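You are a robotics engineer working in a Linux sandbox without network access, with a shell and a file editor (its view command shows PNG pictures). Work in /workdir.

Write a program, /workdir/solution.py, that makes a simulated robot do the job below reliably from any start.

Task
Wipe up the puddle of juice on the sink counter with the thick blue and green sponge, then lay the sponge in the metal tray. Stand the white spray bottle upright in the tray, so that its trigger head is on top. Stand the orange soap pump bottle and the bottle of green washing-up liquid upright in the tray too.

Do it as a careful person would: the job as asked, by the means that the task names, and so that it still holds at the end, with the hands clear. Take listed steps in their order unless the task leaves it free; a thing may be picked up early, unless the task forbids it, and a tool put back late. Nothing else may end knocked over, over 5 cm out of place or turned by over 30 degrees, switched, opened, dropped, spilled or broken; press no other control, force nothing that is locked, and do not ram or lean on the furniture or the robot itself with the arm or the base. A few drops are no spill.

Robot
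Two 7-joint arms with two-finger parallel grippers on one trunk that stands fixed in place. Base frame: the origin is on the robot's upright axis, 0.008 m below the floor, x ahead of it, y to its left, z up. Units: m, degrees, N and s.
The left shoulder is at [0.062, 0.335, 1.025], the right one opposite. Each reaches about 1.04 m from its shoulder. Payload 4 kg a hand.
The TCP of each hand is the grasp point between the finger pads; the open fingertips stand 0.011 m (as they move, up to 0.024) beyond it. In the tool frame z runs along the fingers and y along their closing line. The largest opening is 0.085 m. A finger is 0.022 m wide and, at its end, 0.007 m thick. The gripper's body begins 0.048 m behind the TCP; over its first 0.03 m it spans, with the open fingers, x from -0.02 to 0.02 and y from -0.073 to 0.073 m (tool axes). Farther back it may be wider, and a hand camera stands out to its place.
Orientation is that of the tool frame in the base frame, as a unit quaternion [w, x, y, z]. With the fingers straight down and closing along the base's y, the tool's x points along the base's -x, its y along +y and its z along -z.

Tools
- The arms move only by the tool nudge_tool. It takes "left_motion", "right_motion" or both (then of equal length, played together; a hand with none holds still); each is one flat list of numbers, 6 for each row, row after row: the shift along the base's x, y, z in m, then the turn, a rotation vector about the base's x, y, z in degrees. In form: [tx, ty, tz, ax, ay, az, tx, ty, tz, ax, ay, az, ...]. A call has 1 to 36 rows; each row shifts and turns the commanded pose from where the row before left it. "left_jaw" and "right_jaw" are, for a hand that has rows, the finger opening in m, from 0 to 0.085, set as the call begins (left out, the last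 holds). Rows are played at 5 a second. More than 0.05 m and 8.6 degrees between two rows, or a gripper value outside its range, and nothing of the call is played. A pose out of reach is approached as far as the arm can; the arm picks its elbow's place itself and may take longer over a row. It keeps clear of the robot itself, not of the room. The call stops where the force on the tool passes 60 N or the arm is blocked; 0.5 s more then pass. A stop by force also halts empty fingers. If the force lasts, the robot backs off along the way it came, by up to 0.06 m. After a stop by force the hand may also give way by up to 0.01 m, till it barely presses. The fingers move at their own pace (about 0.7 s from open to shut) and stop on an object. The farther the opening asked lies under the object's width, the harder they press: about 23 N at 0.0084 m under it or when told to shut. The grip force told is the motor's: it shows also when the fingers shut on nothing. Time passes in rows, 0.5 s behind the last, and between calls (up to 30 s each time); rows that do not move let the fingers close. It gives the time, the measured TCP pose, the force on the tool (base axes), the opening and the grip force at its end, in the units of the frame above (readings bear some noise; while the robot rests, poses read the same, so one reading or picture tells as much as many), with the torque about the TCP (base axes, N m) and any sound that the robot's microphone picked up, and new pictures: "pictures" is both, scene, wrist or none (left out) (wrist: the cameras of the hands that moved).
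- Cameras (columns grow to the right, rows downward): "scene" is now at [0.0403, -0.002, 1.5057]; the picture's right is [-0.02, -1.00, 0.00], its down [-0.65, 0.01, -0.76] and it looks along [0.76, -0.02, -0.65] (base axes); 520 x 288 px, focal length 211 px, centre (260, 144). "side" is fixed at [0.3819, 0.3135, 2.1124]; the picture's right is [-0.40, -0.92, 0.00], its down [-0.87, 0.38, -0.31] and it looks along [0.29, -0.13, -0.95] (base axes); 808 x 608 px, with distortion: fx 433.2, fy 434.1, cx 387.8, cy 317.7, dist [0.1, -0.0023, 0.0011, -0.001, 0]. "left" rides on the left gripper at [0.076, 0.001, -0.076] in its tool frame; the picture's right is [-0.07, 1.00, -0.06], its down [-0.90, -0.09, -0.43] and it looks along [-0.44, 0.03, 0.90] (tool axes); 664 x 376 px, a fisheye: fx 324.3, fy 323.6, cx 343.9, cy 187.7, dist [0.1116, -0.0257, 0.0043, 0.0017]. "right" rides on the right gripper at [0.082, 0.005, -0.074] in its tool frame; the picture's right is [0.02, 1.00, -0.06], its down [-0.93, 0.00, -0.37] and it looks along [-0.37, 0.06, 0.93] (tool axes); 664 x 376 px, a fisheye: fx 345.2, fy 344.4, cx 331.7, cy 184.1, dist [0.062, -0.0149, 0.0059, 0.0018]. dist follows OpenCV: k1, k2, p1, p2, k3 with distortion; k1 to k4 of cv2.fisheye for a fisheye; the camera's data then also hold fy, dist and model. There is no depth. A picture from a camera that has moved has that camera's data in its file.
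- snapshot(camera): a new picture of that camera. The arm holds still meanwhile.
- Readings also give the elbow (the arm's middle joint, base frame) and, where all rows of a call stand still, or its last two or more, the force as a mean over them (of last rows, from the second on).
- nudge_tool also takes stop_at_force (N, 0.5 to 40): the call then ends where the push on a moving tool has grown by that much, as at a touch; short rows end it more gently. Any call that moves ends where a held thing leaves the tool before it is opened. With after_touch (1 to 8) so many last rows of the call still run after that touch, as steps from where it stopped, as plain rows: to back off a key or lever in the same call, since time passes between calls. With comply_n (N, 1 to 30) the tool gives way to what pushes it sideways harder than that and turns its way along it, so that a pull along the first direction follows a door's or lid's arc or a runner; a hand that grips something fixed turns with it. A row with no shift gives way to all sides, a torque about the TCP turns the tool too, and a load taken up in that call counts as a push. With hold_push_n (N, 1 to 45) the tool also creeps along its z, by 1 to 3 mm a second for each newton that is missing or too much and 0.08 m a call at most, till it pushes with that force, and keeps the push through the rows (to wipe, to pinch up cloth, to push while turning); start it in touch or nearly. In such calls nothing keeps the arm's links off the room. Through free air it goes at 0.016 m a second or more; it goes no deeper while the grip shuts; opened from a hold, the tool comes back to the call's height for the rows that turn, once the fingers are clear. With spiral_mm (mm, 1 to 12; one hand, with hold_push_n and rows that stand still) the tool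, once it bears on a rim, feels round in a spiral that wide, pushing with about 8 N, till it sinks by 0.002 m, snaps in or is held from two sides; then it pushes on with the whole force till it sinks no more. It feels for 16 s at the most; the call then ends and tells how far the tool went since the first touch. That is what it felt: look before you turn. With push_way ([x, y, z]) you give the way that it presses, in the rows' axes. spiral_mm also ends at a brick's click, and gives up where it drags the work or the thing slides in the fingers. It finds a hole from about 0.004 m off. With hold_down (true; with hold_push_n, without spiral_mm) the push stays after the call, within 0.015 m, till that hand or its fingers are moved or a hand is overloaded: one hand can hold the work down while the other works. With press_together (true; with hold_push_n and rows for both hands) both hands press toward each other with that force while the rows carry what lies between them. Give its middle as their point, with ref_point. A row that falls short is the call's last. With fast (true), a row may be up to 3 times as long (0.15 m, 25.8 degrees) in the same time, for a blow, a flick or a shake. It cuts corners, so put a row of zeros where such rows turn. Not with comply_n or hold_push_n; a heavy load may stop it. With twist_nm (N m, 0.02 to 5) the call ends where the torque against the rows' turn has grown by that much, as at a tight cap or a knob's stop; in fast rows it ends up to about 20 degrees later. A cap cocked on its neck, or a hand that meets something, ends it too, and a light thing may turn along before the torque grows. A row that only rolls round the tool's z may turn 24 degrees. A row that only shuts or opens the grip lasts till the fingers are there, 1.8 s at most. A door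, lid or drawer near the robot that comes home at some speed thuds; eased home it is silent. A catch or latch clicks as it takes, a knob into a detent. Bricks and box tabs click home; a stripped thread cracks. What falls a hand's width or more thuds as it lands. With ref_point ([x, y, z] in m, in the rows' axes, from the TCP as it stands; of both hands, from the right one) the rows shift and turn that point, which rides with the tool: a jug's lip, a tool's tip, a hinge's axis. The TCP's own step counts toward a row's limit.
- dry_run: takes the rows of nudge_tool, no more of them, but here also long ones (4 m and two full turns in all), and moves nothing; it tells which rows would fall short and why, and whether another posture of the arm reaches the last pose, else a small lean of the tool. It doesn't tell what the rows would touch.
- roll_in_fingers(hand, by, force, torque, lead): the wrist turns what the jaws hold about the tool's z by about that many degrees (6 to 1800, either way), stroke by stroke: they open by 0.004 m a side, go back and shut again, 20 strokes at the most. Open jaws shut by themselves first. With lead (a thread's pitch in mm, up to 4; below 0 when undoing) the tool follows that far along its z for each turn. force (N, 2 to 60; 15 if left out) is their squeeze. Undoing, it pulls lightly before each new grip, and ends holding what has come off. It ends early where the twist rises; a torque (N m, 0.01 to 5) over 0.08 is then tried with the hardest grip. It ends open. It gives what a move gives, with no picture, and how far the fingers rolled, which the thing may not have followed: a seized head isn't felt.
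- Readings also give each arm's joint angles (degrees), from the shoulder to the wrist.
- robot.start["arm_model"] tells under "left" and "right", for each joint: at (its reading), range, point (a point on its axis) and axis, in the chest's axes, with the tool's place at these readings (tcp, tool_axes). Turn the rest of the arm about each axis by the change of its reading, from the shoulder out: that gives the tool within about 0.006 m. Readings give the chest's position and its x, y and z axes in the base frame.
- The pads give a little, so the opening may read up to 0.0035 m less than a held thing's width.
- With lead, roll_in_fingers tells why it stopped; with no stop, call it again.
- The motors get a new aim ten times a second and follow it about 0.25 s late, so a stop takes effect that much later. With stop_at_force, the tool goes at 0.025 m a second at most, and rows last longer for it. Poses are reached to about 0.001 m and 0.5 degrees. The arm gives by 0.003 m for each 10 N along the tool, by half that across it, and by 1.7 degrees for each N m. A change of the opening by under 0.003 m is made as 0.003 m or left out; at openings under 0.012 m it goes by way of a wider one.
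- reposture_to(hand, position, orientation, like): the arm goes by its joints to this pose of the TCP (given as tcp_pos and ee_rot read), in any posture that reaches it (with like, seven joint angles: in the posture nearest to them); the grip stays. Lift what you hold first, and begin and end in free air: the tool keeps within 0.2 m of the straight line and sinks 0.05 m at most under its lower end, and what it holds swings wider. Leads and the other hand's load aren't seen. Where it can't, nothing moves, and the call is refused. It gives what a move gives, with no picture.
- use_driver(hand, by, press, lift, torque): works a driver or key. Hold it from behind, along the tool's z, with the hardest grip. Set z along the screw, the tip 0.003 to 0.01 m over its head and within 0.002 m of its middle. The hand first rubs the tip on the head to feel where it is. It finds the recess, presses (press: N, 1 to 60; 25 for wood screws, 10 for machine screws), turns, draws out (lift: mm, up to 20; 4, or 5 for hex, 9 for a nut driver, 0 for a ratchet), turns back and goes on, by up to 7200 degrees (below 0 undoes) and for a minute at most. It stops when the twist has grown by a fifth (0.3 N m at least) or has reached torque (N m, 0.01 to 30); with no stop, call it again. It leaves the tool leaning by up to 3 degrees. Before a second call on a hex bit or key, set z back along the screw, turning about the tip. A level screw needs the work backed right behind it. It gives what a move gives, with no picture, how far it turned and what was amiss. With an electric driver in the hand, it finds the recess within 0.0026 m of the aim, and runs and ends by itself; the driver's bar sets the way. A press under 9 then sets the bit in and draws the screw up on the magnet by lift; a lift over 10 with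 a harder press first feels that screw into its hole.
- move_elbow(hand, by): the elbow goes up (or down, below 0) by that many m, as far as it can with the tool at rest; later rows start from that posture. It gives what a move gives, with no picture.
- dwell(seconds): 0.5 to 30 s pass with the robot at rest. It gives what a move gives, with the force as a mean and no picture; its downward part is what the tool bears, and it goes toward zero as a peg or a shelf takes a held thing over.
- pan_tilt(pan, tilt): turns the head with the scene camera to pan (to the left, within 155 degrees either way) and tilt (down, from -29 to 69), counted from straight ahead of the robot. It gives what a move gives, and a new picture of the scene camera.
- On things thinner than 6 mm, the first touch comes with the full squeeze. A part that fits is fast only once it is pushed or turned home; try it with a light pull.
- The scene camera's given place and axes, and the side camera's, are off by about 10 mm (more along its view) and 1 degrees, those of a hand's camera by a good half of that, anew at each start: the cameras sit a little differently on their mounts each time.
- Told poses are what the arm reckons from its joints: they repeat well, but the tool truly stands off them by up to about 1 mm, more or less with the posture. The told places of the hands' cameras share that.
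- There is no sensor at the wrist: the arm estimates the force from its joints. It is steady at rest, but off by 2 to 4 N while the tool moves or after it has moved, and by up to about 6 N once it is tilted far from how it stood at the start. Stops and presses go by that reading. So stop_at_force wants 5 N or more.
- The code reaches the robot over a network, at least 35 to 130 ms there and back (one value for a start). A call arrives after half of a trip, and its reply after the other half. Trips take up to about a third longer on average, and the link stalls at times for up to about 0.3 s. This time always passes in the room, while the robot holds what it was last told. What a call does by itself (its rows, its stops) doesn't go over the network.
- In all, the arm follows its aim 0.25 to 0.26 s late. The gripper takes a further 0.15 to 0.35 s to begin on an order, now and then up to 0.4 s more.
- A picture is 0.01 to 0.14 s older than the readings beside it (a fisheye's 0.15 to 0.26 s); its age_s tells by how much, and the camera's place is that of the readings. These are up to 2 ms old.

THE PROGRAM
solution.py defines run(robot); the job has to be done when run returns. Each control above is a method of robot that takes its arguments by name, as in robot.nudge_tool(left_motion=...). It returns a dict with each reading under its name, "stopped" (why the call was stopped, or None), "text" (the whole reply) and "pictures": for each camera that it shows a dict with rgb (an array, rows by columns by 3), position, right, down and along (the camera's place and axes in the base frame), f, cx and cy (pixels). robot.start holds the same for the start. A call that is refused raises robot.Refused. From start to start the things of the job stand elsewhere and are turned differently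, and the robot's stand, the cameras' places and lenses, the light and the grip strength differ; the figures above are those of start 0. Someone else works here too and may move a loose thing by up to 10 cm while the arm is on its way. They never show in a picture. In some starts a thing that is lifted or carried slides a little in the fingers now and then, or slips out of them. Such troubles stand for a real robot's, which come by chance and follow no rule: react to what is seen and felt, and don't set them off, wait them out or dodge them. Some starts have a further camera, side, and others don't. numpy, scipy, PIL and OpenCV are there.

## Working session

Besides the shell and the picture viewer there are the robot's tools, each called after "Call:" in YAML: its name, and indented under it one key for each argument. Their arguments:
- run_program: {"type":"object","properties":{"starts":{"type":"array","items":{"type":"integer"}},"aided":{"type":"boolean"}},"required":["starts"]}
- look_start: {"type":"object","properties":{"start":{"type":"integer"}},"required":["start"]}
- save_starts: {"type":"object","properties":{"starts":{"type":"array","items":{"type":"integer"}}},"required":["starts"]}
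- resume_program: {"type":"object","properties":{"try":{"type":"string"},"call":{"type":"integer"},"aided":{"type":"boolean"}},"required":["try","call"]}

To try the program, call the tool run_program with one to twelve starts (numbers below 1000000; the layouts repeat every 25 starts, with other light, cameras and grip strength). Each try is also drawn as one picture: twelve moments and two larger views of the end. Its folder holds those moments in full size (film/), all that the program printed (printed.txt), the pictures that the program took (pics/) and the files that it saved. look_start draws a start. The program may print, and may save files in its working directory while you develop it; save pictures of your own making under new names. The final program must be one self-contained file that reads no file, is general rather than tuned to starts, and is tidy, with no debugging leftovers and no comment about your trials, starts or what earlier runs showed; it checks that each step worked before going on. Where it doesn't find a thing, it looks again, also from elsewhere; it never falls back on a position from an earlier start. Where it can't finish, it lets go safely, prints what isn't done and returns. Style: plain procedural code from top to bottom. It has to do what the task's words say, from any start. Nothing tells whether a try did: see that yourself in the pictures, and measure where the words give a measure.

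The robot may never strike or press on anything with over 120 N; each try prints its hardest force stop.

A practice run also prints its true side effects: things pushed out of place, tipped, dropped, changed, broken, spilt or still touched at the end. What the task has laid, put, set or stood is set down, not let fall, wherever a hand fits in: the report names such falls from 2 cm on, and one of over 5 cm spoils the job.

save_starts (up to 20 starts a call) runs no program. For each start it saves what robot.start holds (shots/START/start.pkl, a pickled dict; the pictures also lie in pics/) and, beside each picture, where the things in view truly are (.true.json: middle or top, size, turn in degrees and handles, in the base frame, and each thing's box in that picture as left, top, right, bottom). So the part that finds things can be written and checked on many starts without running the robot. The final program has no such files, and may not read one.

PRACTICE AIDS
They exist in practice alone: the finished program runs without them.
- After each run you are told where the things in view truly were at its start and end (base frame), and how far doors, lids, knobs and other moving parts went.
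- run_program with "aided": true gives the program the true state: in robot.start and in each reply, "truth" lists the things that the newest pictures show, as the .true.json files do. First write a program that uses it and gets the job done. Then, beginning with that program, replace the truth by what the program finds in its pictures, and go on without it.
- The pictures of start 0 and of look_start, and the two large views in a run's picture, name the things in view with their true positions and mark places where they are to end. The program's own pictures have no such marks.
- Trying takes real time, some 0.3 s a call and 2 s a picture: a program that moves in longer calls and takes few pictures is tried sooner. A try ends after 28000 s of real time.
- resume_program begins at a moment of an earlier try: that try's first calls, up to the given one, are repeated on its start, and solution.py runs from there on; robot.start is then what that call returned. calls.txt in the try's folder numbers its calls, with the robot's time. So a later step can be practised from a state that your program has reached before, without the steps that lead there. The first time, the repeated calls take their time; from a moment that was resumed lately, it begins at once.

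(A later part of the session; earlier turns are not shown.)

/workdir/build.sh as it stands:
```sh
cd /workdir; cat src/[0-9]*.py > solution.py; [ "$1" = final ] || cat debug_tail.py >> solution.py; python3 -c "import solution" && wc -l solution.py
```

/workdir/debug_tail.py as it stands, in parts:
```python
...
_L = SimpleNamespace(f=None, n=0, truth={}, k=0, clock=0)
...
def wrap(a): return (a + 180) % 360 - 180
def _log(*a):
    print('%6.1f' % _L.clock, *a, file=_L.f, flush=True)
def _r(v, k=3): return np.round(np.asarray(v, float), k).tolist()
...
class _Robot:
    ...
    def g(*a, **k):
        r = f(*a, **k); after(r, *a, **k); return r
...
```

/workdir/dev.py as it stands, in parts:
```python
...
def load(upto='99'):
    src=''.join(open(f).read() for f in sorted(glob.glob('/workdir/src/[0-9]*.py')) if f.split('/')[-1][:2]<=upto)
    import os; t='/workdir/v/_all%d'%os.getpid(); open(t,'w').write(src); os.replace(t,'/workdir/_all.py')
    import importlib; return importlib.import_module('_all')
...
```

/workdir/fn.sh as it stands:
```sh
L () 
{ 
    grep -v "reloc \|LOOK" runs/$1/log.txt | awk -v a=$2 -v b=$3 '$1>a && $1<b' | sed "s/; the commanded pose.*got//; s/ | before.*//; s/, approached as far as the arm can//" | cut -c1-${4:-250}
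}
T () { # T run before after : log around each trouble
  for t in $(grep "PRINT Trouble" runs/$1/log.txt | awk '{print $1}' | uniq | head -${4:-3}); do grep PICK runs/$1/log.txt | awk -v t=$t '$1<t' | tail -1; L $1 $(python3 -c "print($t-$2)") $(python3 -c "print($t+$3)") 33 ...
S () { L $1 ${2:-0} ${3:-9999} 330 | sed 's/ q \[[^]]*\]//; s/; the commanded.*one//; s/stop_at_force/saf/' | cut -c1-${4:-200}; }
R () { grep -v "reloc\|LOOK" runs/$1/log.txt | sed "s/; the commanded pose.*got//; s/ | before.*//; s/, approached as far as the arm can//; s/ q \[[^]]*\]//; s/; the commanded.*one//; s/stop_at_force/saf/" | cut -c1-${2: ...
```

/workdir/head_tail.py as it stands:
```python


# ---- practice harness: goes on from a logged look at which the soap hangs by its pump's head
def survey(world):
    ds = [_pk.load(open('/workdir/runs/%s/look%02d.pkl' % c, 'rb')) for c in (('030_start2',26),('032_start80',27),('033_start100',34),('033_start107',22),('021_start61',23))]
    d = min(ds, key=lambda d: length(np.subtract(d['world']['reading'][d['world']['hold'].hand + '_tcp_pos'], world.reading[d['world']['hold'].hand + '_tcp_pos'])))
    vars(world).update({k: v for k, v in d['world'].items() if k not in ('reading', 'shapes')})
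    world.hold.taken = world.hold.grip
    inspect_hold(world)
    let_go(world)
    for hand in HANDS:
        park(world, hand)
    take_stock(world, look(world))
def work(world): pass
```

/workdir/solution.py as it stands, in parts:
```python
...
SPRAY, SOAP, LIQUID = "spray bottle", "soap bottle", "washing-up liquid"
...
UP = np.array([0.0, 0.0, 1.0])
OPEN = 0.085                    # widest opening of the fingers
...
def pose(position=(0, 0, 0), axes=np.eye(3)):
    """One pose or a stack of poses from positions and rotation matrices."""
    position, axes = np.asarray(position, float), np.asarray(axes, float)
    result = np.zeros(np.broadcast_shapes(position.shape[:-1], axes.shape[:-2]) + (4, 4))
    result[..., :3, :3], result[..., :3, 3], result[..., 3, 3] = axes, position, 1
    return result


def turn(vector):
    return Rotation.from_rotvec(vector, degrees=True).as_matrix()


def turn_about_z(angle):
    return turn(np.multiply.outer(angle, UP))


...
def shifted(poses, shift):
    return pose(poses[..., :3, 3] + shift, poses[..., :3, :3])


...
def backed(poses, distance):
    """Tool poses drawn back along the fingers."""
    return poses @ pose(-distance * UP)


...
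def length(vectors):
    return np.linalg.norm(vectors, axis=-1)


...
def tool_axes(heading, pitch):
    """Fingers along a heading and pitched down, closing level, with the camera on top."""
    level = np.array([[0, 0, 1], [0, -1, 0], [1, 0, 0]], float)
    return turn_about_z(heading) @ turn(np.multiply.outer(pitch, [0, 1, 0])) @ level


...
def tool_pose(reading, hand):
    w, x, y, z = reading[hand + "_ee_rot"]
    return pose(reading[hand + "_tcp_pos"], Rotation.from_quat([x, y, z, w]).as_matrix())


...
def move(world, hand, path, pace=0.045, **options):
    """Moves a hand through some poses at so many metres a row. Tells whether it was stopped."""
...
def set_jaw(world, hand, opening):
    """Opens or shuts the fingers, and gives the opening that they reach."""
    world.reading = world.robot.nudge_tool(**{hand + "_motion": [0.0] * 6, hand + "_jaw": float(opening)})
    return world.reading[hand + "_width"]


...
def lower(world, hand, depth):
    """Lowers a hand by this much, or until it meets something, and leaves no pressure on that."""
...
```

Call:
resume_program:
  try: "050_start2"
  call: 154
  aided: true

```text
start 2: the program ran to its end; ended at 209 s after 11 calls; force stops 0; side effects: none; picture: runs/056_start2/film.png
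truly, at the start (base frame, m): sponge middle [0.577, 0.483, 0.942]; baking tray middle [0.667, 0.1, 0.937], turned 178.0 degrees; spray bottle middle [0.508, -0.326, 1.06], turned -62.0 degrees; hand soap bottle middle [0.923, -0.185, 0.994], turned -112.0 degrees; washing-up liquid bottle middle [0.963, 0.101, 1.027], turned -149.0 degrees; spray bottle trigger middle [0.491, -0.293, 1.151], turned to -0.0 degrees (shut 0.0, open 20.0)
truly, at the end (base frame, m): sponge middle [0.564, 0.148, 0.945]; baking tray middle [0.667, 0.1, 0.937], turned 178.0 degrees; spray bottle middle [0.56, 0.026, 1.064], turned -14.0 degrees; hand soap bottle middle [0.901, -0.174, 0.994], turned -121.0 degrees; washing-up liquid bottle middle [0.963, 0.101, 1.027], turned -149.0 degrees
truly, parts that move: spray bottle trigger turns from 0 (shut) to 20 (open) degrees: -0 at the start, -0 to -0 on the way, -0 at the end; hand soap pump slides from 0 (shut) to 12 (open) mm: -0 at the start, -0 to -0 on the way, -0 at the end; hanging paper towel turns from 0 (shut) to 50 (open) degrees: -0 at the start, -0 to -0 on the way, -0 at the end
Not done: the soap bottle isn't in the tray as asked; the washing-up liquid isn't in the tray as asked.
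```

```bash
cd /workdir && cp solution_final_v6.py solution.py; . fn.sh; for r in runs/05[5-6]_*; do echo $r; R ${r#runs/} 190 | grep -v "END" | head -22; done
```

```text
runs/055_start2
 192.4 #1 nudge r 1 {'right_jaw': 0.0369} [0.9066, -0.191, 1.0804] F [-1.6, 0.6, -1.3] w 0.0369 0.0   
 193.6 #2 nudge r 3 {'saf': 8} [0.9064, -0.1902, 1.0799] F [-1.1, 1.4, 2.8] w 0.0369 0.6   
 194.5 #3 nudge r 2  [0.9061, -0.1907, 1.08] F [-0.9, 1.5, 0.6] w 0.0369 0.5   
 196.1 #4 nudge r 1 {'right_jaw': 0.085} [0.9065, -0.1914, 1.0793] F [-1.5, 1.0, -3.7] w 0.0853 0.0    T:soap [0.88, -0.161, 0.996] y-119.0 t5
 197.7 #5 nudge r 7 {'saf': 8} [0.9056, -0.1896, 1.0785] F [-0.9, 1.2, -0.7] w 0.0853 0.2 row 5 (right hand): FORCE  
 199.1 #6 nudge r 4  [0.8865, -0.2038, 1.0837] F [-1.3, 1.0, -4.9] w 0.0853 0.1    T:soap [0.861, -0.172, 1.0] y-118.0 t5
 200.9 #10 nudge r 5 {'saf': 8} [0.8859, -0.2027, 1.0789] F [-2.0, 0.7, 4.7] w 0.0853 0.6    T:soap [0.858, -0.171, 0.996] y-119.0 t6
 201.9 #11 nudge r 2  [0.8859, -0.204, 1.0793] F [-2.1, 0.4, -2.1] w 0.0853 0.1   
 204.1 #12 nudge r 8  [0.8698, -0.179, 1.0806] F [-1.9, 0.3, -5.8] w 0.0853 0.0    T:soap [0.843, -0.147, 0.997] y-119.0 t6
 205.4 #13 nudge r 4  [0.8502, -0.1919, 1.0871] F [-0.2, 1.4, -4.6] w 0.0853 0.0    T:soap [0.823, -0.158, 1.003] y-120.0 t7
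 207.3 #17 nudge r 5 {'saf': 8} [0.8501, -0.19, 1.0788] F [-0.3, 0.6, 4.1] w 0.0853 0.0    T:soap [0.822, -0.158, 0.996] y-120.0 t6
 208.2 #18 nudge r 2  [0.8501, -0.192, 1.0795] F [-0.3, 0.4, -1.0] w 0.0853 0.3   
 210.4 #19 nudge r 8  [0.8337, -0.1664, 1.0797] F [-1.7, -0.5, -3.8] w 0.0853 0.1    T:soap [0.806, -0.133, 0.996] y-119.0 t6
 211.7 #20 nudge r 4  [0.8134, -0.1798, 1.0861] F [-1.6, 1.5, -4.8] w 0.0853 0.0    T:soap [0.787, -0.147, 1.003] y-119.0 t6
 213.6 #24 nudge r 5 {'saf': 8} [0.8134, -0.177, 1.0789] F [-1.9, 1.6, 3.5] w 0.0853 0.3    T:soap [0.785, -0.145, 0.996] y-120.0 t6
 214.5 #25 nudge r 2  [0.8128, -0.18, 1.0796] F [-1.8, 1.4, -3.9] w 0.0853 0.1   
 216.7 #26 nudge r 8  [0.7972, -0.1545, 1.0802] F [-1.0, 0.8, -4.1] w 0.0853 0.0    T:soap [0.769, -0.121, 0.997] y-120.0 t7
 218.1 #27 nudge r 4  [0.7486, -0.1854, 1.0967] F [0.3, 0.5, -4.1] w 0.0853 0.1    T:soap [0.722, -0.152, 1.013] y-120.0 t6
 222.4 #28 nudge r 12  [0.5558, -0.3477, 1.4269] F [-2.5, 0.6, -2.6] w 0.0853 0.1    T:soap [0.515, -0.307, 1.356] y-155.0 t28
 225.9 #29 repos r 0  [0.3722, -0.5084, 1.445] F [-1.2, 2.2, -4.0] w 0.0853 0.2    T:soap [0.335, -0.474, 1.368] y-144.0 t19
 225.9 PRINT Not done: the soap bottle isn't in the tray as asked; the washing-up liquid isn't in the tray as asked.
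runs/056_start2
 197.2 #1 nudge r 1 {'right_jaw': 0.085} [0.9063, -0.1915, 1.0799] F [-1.6, 0.8, -1.2] w 0.0853 0.1   
 198.6 #2 nudge r 4  [0.8866, -0.2036, 1.0875] F [-0.8, 0.9, -1.2] w 0.0853 0.2   
 198.6   find  soap b at [0.903, -0.174, 0.993] yaw -119 tilt 0 ERR [2, 0, -1] dyaw 2 truetilt 0 q 0.64
 200.8 #6 nudge r 5  [0.837, -0.2354, 1.1036] F [-1.9, 0.4, -1.3] w 0.0853 0.0   
 205.2 #7 nudge r 13  [0.554, -0.3911, 1.4276] F [-2.1, 0.9, -0.3] w 0.0853 0.1   
 208.7 #8 repos r 0  [0.3737, -0.5081, 1.4442] F [-1.3, -1.0, -0.7] w 0.0853 0.0   
 208.7 PRINT Not done: the soap bottle isn't in the tray as asked; the washing-up liquid isn't in the tray as asked.
```

```bash
cd /workdir && sed -i 's/    take_stock(world, look(world))/    look(world)/' head_tail.py && bash build.sh && cat head_tail.py >> solution.py
```

```text
1698 solution.py
```

Call:
resume_program:
  try: "030_start2"
  call: 139
  aided: true

```text
start 2: the program ran to its end; ended at 228 s after 43 calls; force stops 0; side effects: hand soap is still touched; hand soap pump is still touched; picture: runs/057_start2/film.png
truly, at the start (base frame, m): sponge middle [0.577, 0.483, 0.942]; baking tray middle [0.667, 0.1, 0.937], turned 178.0 degrees; spray bottle middle [0.508, -0.326, 1.06], turned -62.0 degrees; hand soap bottle middle [0.923, -0.185, 0.994], turned -112.0 degrees; washing-up liquid bottle middle [0.963, 0.101, 1.027], turned -149.0 degrees; spray bottle trigger middle [0.491, -0.293, 1.151], turned to -0.0 degrees (shut 0.0, open 20.0)
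truly, at the end (base frame, m): sponge middle [0.564, 0.148, 0.945]; baking tray middle [0.667, 0.1, 0.937], turned 178.0 degrees; spray bottle middle [0.56, 0.026, 1.064], turned -14.0 degrees; hand soap bottle middle [0.336, -0.478, 1.368], turned -139.0 degrees; washing-up liquid bottle middle [0.963, 0.101, 1.027], turned -149.0 degrees; hand soap pump middle [0.366, -0.473, 1.459], slid to -0.0 (shut 0.0, open 0.012)
truly, parts that move: spray bottle trigger turns from 0 (shut) to 20 (open) degrees: -0 at the start, -0 to -0 on the way, -0 at the end; hand soap pump slides from 0 (shut) to 12 (open) mm: -0 at the start, -0 to -0 on the way, -0 at the end; hanging paper towel turns from 0 (shut) to 50 (open) degrees: -0 at the start, -0 to -0 on the way, -0 at the end
Not done: the soap bottle isn't in the tray as asked; the washing-up liquid isn't in the tray as asked.
```

Call:
resume_program:
  try: "030_start2"
  call: 139
  aided: true

```text
start 2: the program ran to its end; ended at 208 s after 25 calls; force stops 0; side effects: none; picture: runs/058_start2/film.png
truly, at the start (base frame, m): sponge middle [0.577, 0.483, 0.942]; baking tray middle [0.667, 0.1, 0.937], turned 178.0 degrees; spray bottle middle [0.508, -0.326, 1.06], turned -62.0 degrees; hand soap bottle middle [0.923, -0.185, 0.994], turned -112.0 degrees; washing-up liquid bottle middle [0.963, 0.101, 1.027], turned -149.0 degrees; spray bottle trigger middle [0.491, -0.293, 1.151], turned to -0.0 degrees (shut 0.0, open 20.0)
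truly, at the end (base frame, m): sponge middle [0.564, 0.148, 0.945]; baking tray middle [0.667, 0.1, 0.937], turned 178.0 degrees; spray bottle middle [0.56, 0.026, 1.064], turned -14.0 degrees; hand soap bottle middle [0.909, -0.187, 0.994], turned -121.0 degrees; washing-up liquid bottle middle [0.963, 0.101, 1.027], turned -149.0 degrees
truly, parts that move: spray bottle trigger turns from 0 (shut) to 20 (open) degrees: -0 at the start, -0 to -0 on the way, -0 at the end; hand soap pump slides from 0 (shut) to 12 (open) mm: -0 at the start, -0 to -0 on the way, -0 at the end; hanging paper towel turns from 0 (shut) to 50 (open) degrees: -0 at the start, -0 to -0 on the way, -0 at the end
Not done: the soap bottle isn't in the tray as asked; the washing-up liquid isn't in the tray as asked.
```

Call:
resume_program:
  try: "030_start2"
  call: 139
  aided: true

```text
start 2: the program ran to its end; ended at 207 s after 25 calls; force stops 0; side effects: none; picture: runs/059_start2/film.png
truly, at the start (base frame, m): sponge middle [0.577, 0.483, 0.942]; baking tray middle [0.667, 0.1, 0.937], turned 178.0 degrees; spray bottle middle [0.508, -0.326, 1.06], turned -62.0 degrees; hand soap bottle middle [0.923, -0.185, 0.994], turned -112.0 degrees; washing-up liquid bottle middle [0.963, 0.101, 1.027], turned -149.0 degrees; spray bottle trigger middle [0.491, -0.293, 1.151], turned to -0.0 degrees (shut 0.0, open 20.0)
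truly, at the end (base frame, m): sponge middle [0.564, 0.148, 0.945]; baking tray middle [0.667, 0.1, 0.937], turned 178.0 degrees; spray bottle middle [0.56, 0.026, 1.064], turned -14.0 degrees; hand soap bottle middle [0.909, -0.187, 0.994], turned -122.0 degrees; washing-up liquid bottle middle [0.963, 0.101, 1.027], turned -149.0 degrees
truly, parts that move: spray bottle trigger turns from 0 (shut) to 20 (open) degrees: -0 at the start, -0 to -0 on the way, -0 at the end; hand soap pump slides from 0 (shut) to 12 (open) mm: -0 at the start, -0 to -0 on the way, -0 at the end; hanging paper towel turns from 0 (shut) to 50 (open) degrees: -0 at the start, -0 to -0 on the way, -0 at the end
Not done: the soap bottle isn't in the tray as asked; the washing-up liquid isn't in the tray as asked.
```

```bash
cd /workdir && cp solution_final_v6.py solution.py; . fn.sh; for r in runs/05[7-9]_*; do echo $r; R ${r#runs/} 170 | grep -v "END\|INHAND\|repos\|PRINT" | sed -n '2,10p'; done
```

```text
runs/057_start2
 190.5 #8 nudge r 11 {'saf': 6} [0.9094, -0.1953, 1.0793] F [-2.1, 0.8, 0.2] w 0.0229 33.1 row 9 (right hand): FORCE   T:soap [0.911, -0.189, 0.995] y-121.0 t2
 192.9 #12 nudge r 1 {'right_jaw': 0.0369} [0.9095, -0.1955, 1.0783] F [-1.6, 0.7, -3.4] w 0.0369 0.0    T:soap [0.908, -0.187, 0.995] y-121.0 t1
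 194.0 #13 nudge r 3 {'saf': 8} [0.9092, -0.1942, 1.0775] F [-1.9, 0.8, 2.0] w 0.0369 0.6    T:soap [0.907, -0.184, 0.995] y-121.0 t1
 195.0 #14 nudge r 2  [0.9091, -0.1954, 1.0779] F [-1.5, 1.2, -0.9] w 0.0369 0.3   
 196.6 #15 nudge r 1 {'right_jaw': 0.085} [0.9096, -0.1949, 1.0778] F [-1.5, 0.4, -3.4] w 0.0853 0.1    T:soap [0.882, -0.164, 0.996] y-111.0 t6
 198.2 #16 nudge r 6 {'saf': 8} [0.9088, -0.1939, 1.0775] F [-1.3, 0.5, -1.2] w 0.0853 0.1 row 5 (right hand): FORCE  
 199.5 #17 nudge r 4  [0.8893, -0.209, 1.0833] F [-1.2, 0.4, -5.1] w 0.0853 0.0    T:soap [0.863, -0.178, 1.002] y-111.0 t6
 201.3 #21 nudge r 5 {'saf': 8} [0.8891, -0.207, 1.0772] F [-0.9, 0.8, 4.7] w 0.0853 0.4    T:soap [0.861, -0.175, 0.996] y-111.0 t6
 203.1 #22 nudge r 2  [0.8889, -0.2088, 1.0777] F [-1.2, 1.1, -0.5] w 0.0853 0.0   
runs/058_start2
 190.6 #8 nudge r 11 {'saf': 6} [0.9089, -0.1953, 1.0794] F [-1.5, 1.2, -0.1] w 0.0229 33.1 row 9 (right hand): FORCE   T:soap [0.911, -0.189, 0.995] y-121.0 t2
 192.2 #12 nudge r 1 {'right_jaw': 0.0369} [0.9093, -0.195, 1.0783] F [-1.4, 0.7, -1.8] w 0.0369 0.1    T:soap [0.909, -0.186, 0.995] y-121.0 t1
 193.3 #13 nudge r 3 {'saf': 8} [0.9094, -0.1949, 1.0744] F [-1.1, 1.0, -0.1] w 0.0369 0.3   
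 194.9 #14 nudge r 1 {'right_jaw': 0.085} [0.9093, -0.195, 1.0736] F [-1.0, 0.5, -0.7] w 0.0853 0.0   
 196.5 #15 nudge r 5 {'saf': 8} [0.9093, -0.1953, 1.0601] F [-1.2, 0.5, -0.6] w 0.0853 0.1   
 197.8 #16 nudge r 4  [0.889, -0.2089, 1.0671] F [-0.1, 0.0, -2.6] w 0.0853 0.0   
 197.8   find  soap b at [0.911, -0.187, 0.993] yaw -121 tilt 0 ERR [2, 0, -1] dyaw 0 truetilt 0 q 0.63
 199.8 #20 nudge r 4  [0.8407, -0.2404, 1.0836] F [0.0, 0.8, -2.7] w 0.0853 0.2   
 204.2 #21 nudge r 13  [0.5522, -0.3992, 1.426] F [-1.9, 0.7, -0.5] w 0.0853 0.0   
runs/059_start2
 190.5 #8 nudge r 11 {'saf': 6} [0.9091, -0.1951, 1.0793] F [-2.0, 0.9, -0.5] w 0.0229 33.1 row 9 (right hand): FORCE   T:soap [0.911, -0.189, 0.995] y-122.0 t2
 192.1 #12 nudge r 1 {'right_jaw': 0.0369} [0.9093, -0.1954, 1.0781] F [-2.1, 0.0, -2.0] w 0.0369 0.0    T:soap [0.909, -0.187, 0.995] y-122.0 t0
 193.2 #13 nudge r 3 {'saf': 8} [0.9095, -0.1953, 1.0745] F [-1.6, 0.1, -0.4] w 0.0369 0.0   
 194.8 #14 nudge r 1 {'right_jaw': 0.085} [0.9093, -0.1952, 1.0738] F [-1.4, 0.4, -0.4] w 0.0853 0.0   
 196.4 #15 nudge r 5 {'saf': 8} [0.9094, -0.1947, 1.0594] F [-1.9, 0.3, -1.0] w 0.0853 0.0   
 197.7 #16 nudge r 4  [0.8887, -0.2081, 1.0661] F [0.3, 0.3, -2.4] w 0.0853 0.0   
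 197.7   find  soap b at [0.911, -0.187, 0.993] yaw -121 tilt 0 ERR [2, 0, -1] dyaw 1 truetilt 0 q 0.64
 199.7 #20 nudge r 4  [0.8407, -0.2405, 1.0827] F [-0.1, 0.5, -2.3] w 0.0853 0.1   
 203.5 #21 nudge r 13  [0.5506, -0.3969, 1.4273] F [-1.6, 0.9, -0.8] w 0.0853 0.0   
```

```bash
cd /workdir && cat stem_tail.py | head -60; grep -c . runs/059_start2/calls.txt; sed -n '155,166p' runs/059_start2/calls.txt | tr '\n' ';'; grep LOOK runs/059_start2/log.txt
```

```text
def work(world):
    """Practice harness: stages stem holds and lets go of them."""
    for rel in (-150, -120, 180, 150, 120, 80, 40, -90):
        try:
            goal = pose((0.70, 0.36, world.height), turn_about_z(rel + 127))
            goals = make_goals(goal[None], np.zeros(1))
            pick(world, SOAP, goals); set_down(world, lambda: goals)
            for h in HANDS: park(world, h)
            take_stock(world, look(world))
            keep, GRASPS[SOAP] = GRASPS[SOAP], grasps((0, 0, 0.13), [-127 - rel], [12], 0.026, 0.075, 0)
            try: pick(world, SOAP, make_goals(world.things[SOAP][None], np.zeros(1)))
            finally: GRASPS[SOAP] = keep
            hand = world.hold.hand
            first = tool_pose(world.reading, hand)
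            foot = _L.truth[SOAP]['centre'][2] - 0.069
            for z in (0.150, 0.1485, 0.1515, 0.147, 0.153):
                set_jaw(world, hand, 0.03)
                move(world, hand, [pose((*first[:2, 3], foot + z), tool_axes(heading_of(first[:3, 2]), 0))], 0.01)
                if set_jaw(world, hand, 0) < 0.012: break
            move(world, hand, [shifted(tool_pose(world.reading, hand), 0.02 * UP), shifted(first, 0.046 * UP)], 0.01)
            _log('STAGED', rel, world.reading[hand + '_width'])
            let_go(world)
            _log('FREED')
        except RuntimeError as e:
            _log('HARNESS', e); let_go(world)
        for h in HANDS: park(world, h)
        take_stock(world, look(world))
        _log('RESULT', rel, _L.truth[SOAP]['centre'], _L.truth[SOAP]['tilt'])
        if SOAP not in world.things or tilt_of(world.things[SOAP]) > 20: break
164
155 197.7 s nudge_tool;156 197.8 s snapshot;157 197.8 s snapshot;158 197.9 s snapshot;159 199.7 s nudge_tool;160 203.5 s nudge_tool;161 206.9 s reposture_to;162 206.9 s snapshot;163 207.0 s snapshot;164 207.1 s snapshot;   0.0 LOOK 1 
   0.0 LOOK 2 
 190.5 LOOK 3 
 197.7 LOOK 4 
 206.9 LOOK 5 
```

```bash
cd /workdir && cat > lab_tail.py <<'E'


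# ---- practice rig: stages holds in the gap under the pump's head and compares ways of opening
def survey(world):
    d = _pk.load(open('/workdir/runs/059_start2/look04.pkl', 'rb'))
    vars(world).update({k: v for k, v in d['world'].items() if k != 'reading'})
H = 'right'
def _tool(w): return tool_pose(w.reading, H)
def _see(w):
    w.robot.snapshot(camera='scene'); t = _L.truth[SOAP]; return np.array(t['centre']), t['yaw'], t['tilt']
def _press(w, d): move(w, H, [shifted(_tool(w), -d * UP)], 0.004)
def _height(w): return _tool(w)[2, 3] - 0.925
exec(open('/workdir/lab_variants.py').read())
def work(w):
    rng = np.random.default_rng(); home = np.array([0.86, -0.19, 0.925]); wedged = 0
    c, yaw, tilt = _see(w)
    for n in range(TRIALS):
        if not wedged:
            pitch, h, heading = rng.choice(PITCHES), rng.uniform(*HEIGHTS), 33 + rng.uniform(-25, 15)
            move(w, H, [backed(pose((*c[:2], 0.925 + 0.13), tool_axes(heading, pitch)), 0.008)], 0.02)
            set_jaw(w, H, 0.029)
            move(w, H, [backed(pose((*c[:2], 0.925 + h), tool_axes(heading, pitch)), rng.uniform(0.002, 0.009))], 0.01)
        set_jaw(w, H, 0)
        move(w, H, [shifted(_tool(w), 0.02 * UP)], 0.01)
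        width = w.reading[H + '_width']
        c, yaw, tilt = _see(w)
        if width < 0.004:
            _log('LAB lost', tilt); set_jaw(w, H, OPEN); wedged = 0
            c, yaw, tilt = _see(w)
            if tilt > 20: break
            continue
        t = _tool(w); g = t[:3, 3] + 0.005 * t[:3, 2]
        lean = (g - c) / length(g - c); err = rng.uniform(-3, 3, 2)
        fix = turn(np.degrees(np.cross(lean, UP)) + (*err, 0)); fix = turn_about_z(np.clip(wrap(2 * (YAW - yaw)) / 2, -8, 8)) @ fix
        aim = pose((*home[:2], g[2]), fix) @ shifted(t, -g)
        move(w, H, [aim], 0.01)
        move(w, H, [shifted(aim, -0.04 * UP)], 0.004, stop_at_force=6)
        z = _height(w); p = np.degrees(np.arcsin(-aim[2, 2]))
        v = rng.choice(list(VARIANTS)); note = VARIANTS[v](w)
        c, yaw, tilt = _see(w)
        off = (c - _tool(w)[:3, 3]) @ _tool(w)[:3, 1]
        _log('LAB', v, 'again' if wedged else 'first', 'w %.4f z %.3f pitch %.0f err %s -> sank %.0f off %.0f tilt %d yaw %.0f' % (width, z, p, _r(err, 0), 1000 * (z - _height(w)), off * 1000, tilt, yaw), note or '', 'WEDGED' if abs(off) > 0.025 else 'ok')
        wedged = abs(off) > 0.025
        if tilt > 30: break
E
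cat > lab_variants.py <<'E'
TRIALS, PITCHES, HEIGHTS, YAW = 60, (12, 20, 20, 32), (0.148, 0.155), -121
def v0(w):
    set_jaw(w, H, w.reading[H + '_width'] + 0.014); lower(w, H, 0.005); set_jaw(w, H, OPEN)
def v1(w):
    _press(w, 0.007); set_jaw(w, H, 0.034); v0(w)
def v2(w):
    _press(w, 0.007); set_jaw(w, H, 0.028); lower(w, H, _height(w) - 0.137); set_jaw(w, H, OPEN)
def v4(w):
    set_jaw(w, H, OPEN)
VARIANTS = dict(v0=v0, v1=v1, v2=v2, v4=v4)
E
bash build.sh && cat lab_tail.py >> solution.py
```

```text
1698 solution.py
```

Call:
resume_program:
  try: "059_start2"
  call: 154
  aided: true

```text
start 2: the program ran to its end; ended at 1099 s after 699 calls; force stops 0; side effects: none; picture: runs/060_start2/film.png
truly, at the start (base frame, m): sponge middle [0.577, 0.483, 0.942]; baking tray middle [0.667, 0.1, 0.937], turned 178.0 degrees; spray bottle middle [0.508, -0.326, 1.06], turned -62.0 degrees; hand soap bottle middle [0.923, -0.185, 0.994], turned -112.0 degrees; washing-up liquid bottle middle [0.963, 0.101, 1.027], turned -149.0 degrees; spray bottle trigger middle [0.491, -0.293, 1.151], turned to -0.0 degrees (shut 0.0, open 20.0)
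truly, at the end (base frame, m): sponge middle [0.564, 0.148, 0.945]; baking tray middle [0.667, 0.1, 0.937], turned 178.0 degrees; spray bottle middle [0.56, 0.026, 1.064], turned -14.0 degrees; hand soap bottle middle [0.859, -0.189, 0.994], turned -136.0 degrees; washing-up liquid bottle middle [0.963, 0.101, 1.027], turned -149.0 degrees; hand soap pump middle [0.858, -0.183, 1.09], slid to -0.0 (shut 0.0, open 0.012); hanging paper towel middle [0.945, -0.421, 1.07], turned to -0.0 degrees (shut 0.0, open 50.0); wooden paddle middle [1.02, -0.409, 1.027], turned -92.0 degrees; washing-up liquid cap middle [0.963, 0.101, 1.12], turned -149.0 degrees; paper towel roll middle [0.939, -0.537, 1.086], turned 178.0 degrees; paper towel stand middle [0.934, -0.543, 1.091], turned 167.0 degrees; spray bottle trigger middle [0.524, 0.035, 1.154], turned to -0.0 degrees (shut 0.0, open 20.0)
truly, parts that move: spray bottle trigger turns from 0 (shut) to 20 (open) degrees: -0 at the start, -0 to -0 on the way, -0 at the end; hand soap pump slides from 0 (shut) to 12 (open) mm: -0 at the start, -0 to 0.8 on the way, -0 at the end; hanging paper towel turns from 0 (shut) to 50 (open) degrees: -0 at the start, -0 to -0 on the way, -0 at the end
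Not done: the soap bottle isn't in the tray as asked; the washing-up liquid isn't in the tray as asked.
```

```bash
cd /workdir && cp solution_final_v6.py solution.py; grep "LAB\|END\|Error" runs/060_*/log.txt | cut -c8- | sort -s -k2,2
```

```text
END real 1807 s cpu 3 s
LAB v0 first w 0.0237 z 0.154 pitch 21 err [-1.0, 0.0] -> sank 5 off -1 tilt 0 yaw -120  ok
LAB v0 first w 0.0265 z 0.155 pitch 39 err [-2.0, 2.0] -> sank 5 off -14 tilt 0 yaw -164  ok
LAB v0 again w 0.0244 z 0.160 pitch 28 err [2.0, -1.0] -> sank 5 off -13 tilt 0 yaw -154  ok
LAB v0 first w 0.0231 z 0.156 pitch 18 err [-1.0, -2.0] -> sank 6 off 1 tilt 0 yaw -135  ok
LAB v0 first w 0.0231 z 0.154 pitch 20 err [3.0, 1.0] -> sank 5 off -3 tilt 0 yaw -127  ok
LAB v0 again w 0.0237 z 0.155 pitch 12 err [-1.0, 1.0] -> sank 5 off -4 tilt 0 yaw -123  ok
LAB v0 first w 0.0075 z 0.151 pitch 3 err [1.0, 0.0] -> sank 1 off -2 tilt 0 yaw -121  ok
LAB v0 first w 0.0252 z 0.152 pitch 21 err [-2.0, -0.0] -> sank 5 off 2 tilt 0 yaw -121  ok
LAB v0 first w 0.0255 z 0.152 pitch 13 err [-2.0, -3.0] -> sank 5 off 5 tilt 0 yaw -121  ok
LAB v0 again w 0.0073 z 0.151 pitch 0 err [-2.0, -2.0] -> sank 2 off 39 tilt 4 yaw -102  WEDGED
LAB v0 again w 0.0068 z 0.183 pitch -8 err [-2.0, -2.0] -> sank -16 off 34 tilt 4 yaw -120  WEDGED
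LAB v0 first w 0.0231 z 0.153 pitch 13 err [-3.0, -1.0] -> sank 6 off 2 tilt 0 yaw -127  ok
LAB v0 first w 0.0255 z 0.152 pitch 31 err [2.0, -2.0] -> sank 5 off -3 tilt 0 yaw -123  ok
LAB v0 again w 0.0252 z 0.164 pitch 31 err [3.0, -0.0] -> sank 1 off -26 tilt 1 yaw -158  WEDGED
LAB v1 first w 0.0231 z 0.153 pitch 21 err [-2.0, 1.0] -> sank 12 off -2 tilt 1 yaw -122  ok
LAB v1 again w 0.0247 z 0.160 pitch 17 err [-3.0, 1.0] -> sank 13 off -18 tilt 0 yaw -129  ok
LAB v1 again w 0.0075 z 0.151 pitch 5 err [1.0, -2.0] -> sank 13 off -0 tilt 0 yaw -112  ok
LAB v1 first w 0.0252 z 0.153 pitch 34 err [3.0, 2.0] -> sank 12 off -5 tilt 0 yaw -157  ok
LAB v1 first w 0.0231 z 0.155 pitch 18 err [-0.0, -2.0] -> sank 11 off 3 tilt 0 yaw -148  ok
LAB v1 first w 0.0244 z 0.160 pitch 36 err [-2.0, 2.0] -> sank 12 off 0 tilt 0 yaw -142  ok
LAB v1 first w 0.0237 z 0.154 pitch 16 err [0.0, 3.0] -> sank 3 off -18 tilt 0 yaw -134  ok
LAB v1 first w 0.0231 z 0.154 pitch 17 err [1.0, -1.0] -> sank 12 off -4 tilt 0 yaw -120  ok
LAB v1 again w 0.0075 z 0.152 pitch 9 err [1.0, 2.0] -> sank 4 off -33 tilt 4 yaw -107  WEDGED
LAB v1 again w 0.0073 z 0.180 pitch 0 err [-1.0, 1.0] -> sank 12 off 40 tilt 3 yaw -117  WEDGED
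LAB v1 again w 0.0252 z 0.165 pitch 34 err [3.0, 0.0] -> sank 1 off -25 tilt 0 yaw -148  WEDGED
LAB v1 first w 0.0231 z 0.154 pitch 19 err [0.0, 1.0] -> sank 12 off -1 tilt 0 yaw -136  ok
LAB v2 first w 0.0237 z 0.153 pitch 13 err [-1.0, -3.0] -> sank 2 off 2 tilt 0 yaw -121  ok
LAB v2 first w 0.0239 z 0.153 pitch 17 err [1.0, -2.0] -> sank 23 off 1 tilt 0 yaw -121  ok
LAB v2 first w 0.0237 z 0.154 pitch 17 err [-0.0, -2.0] -> sank 23 off 1 tilt 0 yaw -122  ok
LAB v2 first w 0.0237 z 0.155 pitch 17 err [2.0, -2.0] -> sank 25 off -2 tilt 0 yaw -120  ok
LAB v2 first w 0.0239 z 0.153 pitch 23 err [0.0, 3.0] -> sank 23 off -2 tilt 0 yaw -121  ok
LAB v2 first w 0.0252 z 0.152 pitch 31 err [0.0, -1.0] -> sank 22 off 2 tilt 0 yaw -120  ok
LAB v2 again w 0.0244 z 0.164 pitch 24 err [-1.0, -2.0] -> sank 7 off -25 tilt 0 yaw -154  ok
LAB v2 again w 0.0075 z 0.152 pitch -8 err [-2.0, -2.0] -> sank 4 off 20 tilt 7 yaw -154  ok
LAB v2 first w 0.0255 z 0.151 pitch 22 err [-1.0, -2.0] -> sank 22 off 1 tilt 0 yaw -146  ok
LAB v2 first w 0.0237 z 0.156 pitch 17 err [2.0, -2.0] -> sank 25 off -3 tilt 0 yaw -136  ok
LAB v2 first w 0.0231 z 0.156 pitch 22 err [-2.0, -0.0] -> sank 26 off 3 tilt 0 yaw -150  ok
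LAB v2 first w 0.0231 z 0.158 pitch 32 err [-0.0, 2.0] -> sank 27 off -1 tilt 0 yaw -141  ok
LAB v2 first w 0.0231 z 0.154 pitch 22 err [-3.0, 2.0] -> sank 24 off 1 tilt 0 yaw -121  ok
LAB v2 first w 0.0255 z 0.152 pitch 23 err [-1.0, 2.0] -> sank 22 off -3 tilt 0 yaw -126  ok
LAB v2 again w 0.0244 z 0.156 pitch 18 err [-1.0, 2.0] -> sank -0 off -19 tilt 0 yaw -129  ok
LAB v2 first w 0.0255 z 0.136 pitch -1 err [1.0, -1.0] -> sank 6 off 1 tilt 0 yaw -120  ok
LAB v2 first w 0.0237 z 0.152 pitch 13 err [2.0, 0.0] -> sank 22 off -3 tilt 0 yaw -121  ok
LAB v2 first w 0.0255 z 0.151 pitch 28 err [1.0, -3.0] -> sank 21 off -0 tilt 0 yaw -121  ok
LAB v2 first w 0.0255 z 0.150 pitch 31 err [-0.0, -1.0] -> sank 20 off 2 tilt 0 yaw -121  ok
LAB v2 again w 0.0252 z 0.165 pitch 34 err [-0.0, -0.0] -> sank 5 off -21 tilt 0 yaw -151  ok
LAB v2 first w 0.0244 z 0.153 pitch 19 err [-3.0, -3.0] -> sank 23 off 5 tilt 0 yaw -143  ok
LAB v4 first w 0.0231 z 0.156 pitch 19 err [-1.0, -2.0] -> sank 1 off -44 tilt 5 yaw -134  WEDGED
LAB v4 first w 0.0237 z 0.154 pitch 13 err [-3.0, -3.0] -> sank -0 off -35 tilt 0 yaw -117  WEDGED
LAB v4 first w 0.0237 z 0.156 pitch 23 err [-2.0, 2.0] -> sank 0 off -40 tilt 6 yaw -155  WEDGED
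LAB v4 first w 0.0073 z 0.150 pitch 2 err [1.0, 0.0] -> sank 0 off -39 tilt 1 yaw -154  WEDGED
LAB v4 first w 0.0073 z 0.150 pitch -7 err [-1.0, -2.0] -> sank 1 off 17 tilt 14 yaw -144  ok
LAB v4 first w 0.0231 z 0.157 pitch 14 err [-2.0, -3.0] -> sank -0 off 3 tilt 0 yaw -144  ok
LAB v4 first w 0.0252 z 0.160 pitch 35 err [-1.0, -1.0] -> sank 0 off -27 tilt 0 yaw -157  WEDGED
LAB v4 first w 0.0231 z 0.153 pitch 14 err [3.0, -2.0] -> sank 1 off -41 tilt 8 yaw -118  WEDGED
LAB v4 first w 0.0239 z 0.153 pitch 21 err [3.0, 1.0] -> sank -0 off -38 tilt 7 yaw -134  WEDGED
LAB v4 first w 0.0231 z 0.153 pitch 13 err [1.0, -0.0] -> sank 1 off -34 tilt 4 yaw -101  WEDGED
LAB v4 again w 0.0073 z 0.150 pitch -2 err [1.0, -0.0] -> sank 0 off -1 tilt 0 yaw -120  ok
LAB v4 first w 0.0237 z 0.155 pitch 22 err [-3.0, 1.0] -> sank 0 off 1 tilt 1 yaw -121  ok
LAB v4 first w 0.0260 z 0.157 pitch 34 err [-0.0, -1.0] -> sank 0 off -38 tilt 1 yaw -154  WEDGED
```

```bash
cd /workdir && ls && cat build.sh && wc -l src/* && diff -r src src_v6
```

```text
_all.py
brief.sh
build.sh
cal.pkl
camlib.py
chk34.py
chk46.py
debug_tail.py
dev.py
drop_tail.py
exp_head.py
fn.sh
head_tail.py
hook_tail.py
kin.py
lab_tail.py
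lab_variants.py
lint.py
lk.py
lying.pkl
m34.py
mba.py
mont.py
par.sh
pics
pm.py
probe70.py
rect.py
rel_tail.py
resume2_tail.py
resume3_tail.py
resume_tail.py
runs
shots
solution.py
solution_final_v5.py
solution_final_v6.py
src
src_v1
src_v2
src_v3
src_v4
src_v5
src_v6
start0
stem_tail.py
t1.py
t10.py
t11.py
t12.py
t13.py
t14.py
t15.py
t16.py
t17.py
t2.py
t20.py
t21.py
t22.py
t23.py
t24.py
t25.py
t26.py
t27.py
t28.py
t29.py
t3.py
t30.py
t31.py
t32.py
t33.py
t34.py
t35.py
t36.py
t37.py
t38.py
t39.py
t4.py
t40.py
t41.py
t42.py
t43.py
t44.py
t45.py
t46.py
t47.py
t48.py
t49.py
t5.py
t50.py
t51.py
t52.py
t53.py
t54.py
t55.py
t56.py
t57.py
t58.py
t59.py
t6.py
t60.py
t61.py
t62.py
t63.py
t64.py
t65.py
t7.py
t8.py
t9.py
v
variants.py
worlds.pkl
cd /workdir; cat src/[0-9]*.py > solution.py; [ "$1" = final ] || cat debug_tail.py >> solution.py; python3 -c "import solution" && wc -l solution.py
  133 src/10_geometry.py
   80 src/15_shapes.py
   55 src/20_robot.py
  187 src/30_camera.py
   44 src/35_counter.py
  224 src/40_things.py
   74 src/45_puddle.py
  142 src/50_room.py
  212 src/55_plan.py
  141 src/60_act.py
  335 src/70_job.py
 1627 total
diff -r src/10_geometry.py src_v6/10_geometry.py
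26d25
< COLLAR, PUMP = 0.135, 0.167     # heights on the soap bottle between which that stem lies
diff -r src/60_act.py src_v6/60_act.py
64,70d63
< def raise_arm(world, hand):
<     """Lifts the whole arm about its shoulder."""
<     now, shoulder = tool_pose(world.reading, hand), world.arms[hand].shoulder
<     lean = turn(20 * direction(heading_of(now[:3, 3] - shoulder) - 90))
<     move(world, hand, [pose(shoulder, lean) @ shifted(now, -shoulder)])
< 
< 
74,78c67,70
<     if length((goal - now)[:3, 3]) < 0.02:
<         return
<     route = plan_route(world, hand, now, world.reading[hand + "_width"], joint_angles(world.reading, hand))
<     move(world, hand, [shifted(now, 0.2 * UP)] if route.path is None else route.path)
<     for _ in range(4):
---
>     if length((goal - now)[:3, 3]) > 0.02:
>         route = plan_route(world, hand, now, world.reading[hand + "_width"], joint_angles(world.reading, hand))
>         straight_up = [shifted(now, 0.2 * UP), pose(goal[:3, 3], now[:3, :3])]
>         move(world, hand, straight_up if route.path is None else route.path)
81,82d72
<             return
<         raise_arm(world, hand)
133c123,125
<         raise_arm(world, hand)
---
>         now, shoulder = tool_pose(world.reading, hand), world.arms[hand].shoulder
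>         lean = turn(20 * direction(heading_of(now[:3, 3] - shoulder) - 90))
>         move(world, hand, [pose(shoulder, lean) @ shifted(now, -shoulder)])
diff -r src/70_job.py src_v6/70_job.py
89,90c89
<     """Lowers the held thing until it is felt to touch down. A bottle that hangs by its pump's head
<     is lowered by sight, since a touch would press the pump."""
---
>     """Lowers the held thing onto the surface under it."""
92,94c91
<     if hold.name == SOAP and hold.grip[2, 3] > PUMP:
<         move(world, hold.hand, [goal @ hold.grip], 0.002, stop_at_force=5)
<     elif not move(world, hold.hand, [shifted(goal @ hold.grip, -0.02 * UP)], 0.004, stop_at_force=6):
---
>     if not move(world, hold.hand, [shifted(goal @ hold.grip, -0.02 * UP)], 0.004, stop_at_force=6):
154c151
<     as they open, and again as long as the bottle is seen to follow them."""
---
>     a little as they open, and again as long as the bottle is seen to follow them."""
161,163d157
<     height = (tool_pose(world.reading, hand) - world.things[name])[2, 3]
<     if name == SOAP and COLLAR < height < PUMP:
<         lower(world, hand, height - COLLAR)
171,172c165
<         free = shifted(tool_pose(world.reading, hand), 0.002 * UP)
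<         move(world, hand, [free, free @ pose((0, aside, 0))], 0.005)
---
>         move(world, hand, [tool_pose(world.reading, hand) @ pose((0, aside, 0))], 0.005)
```

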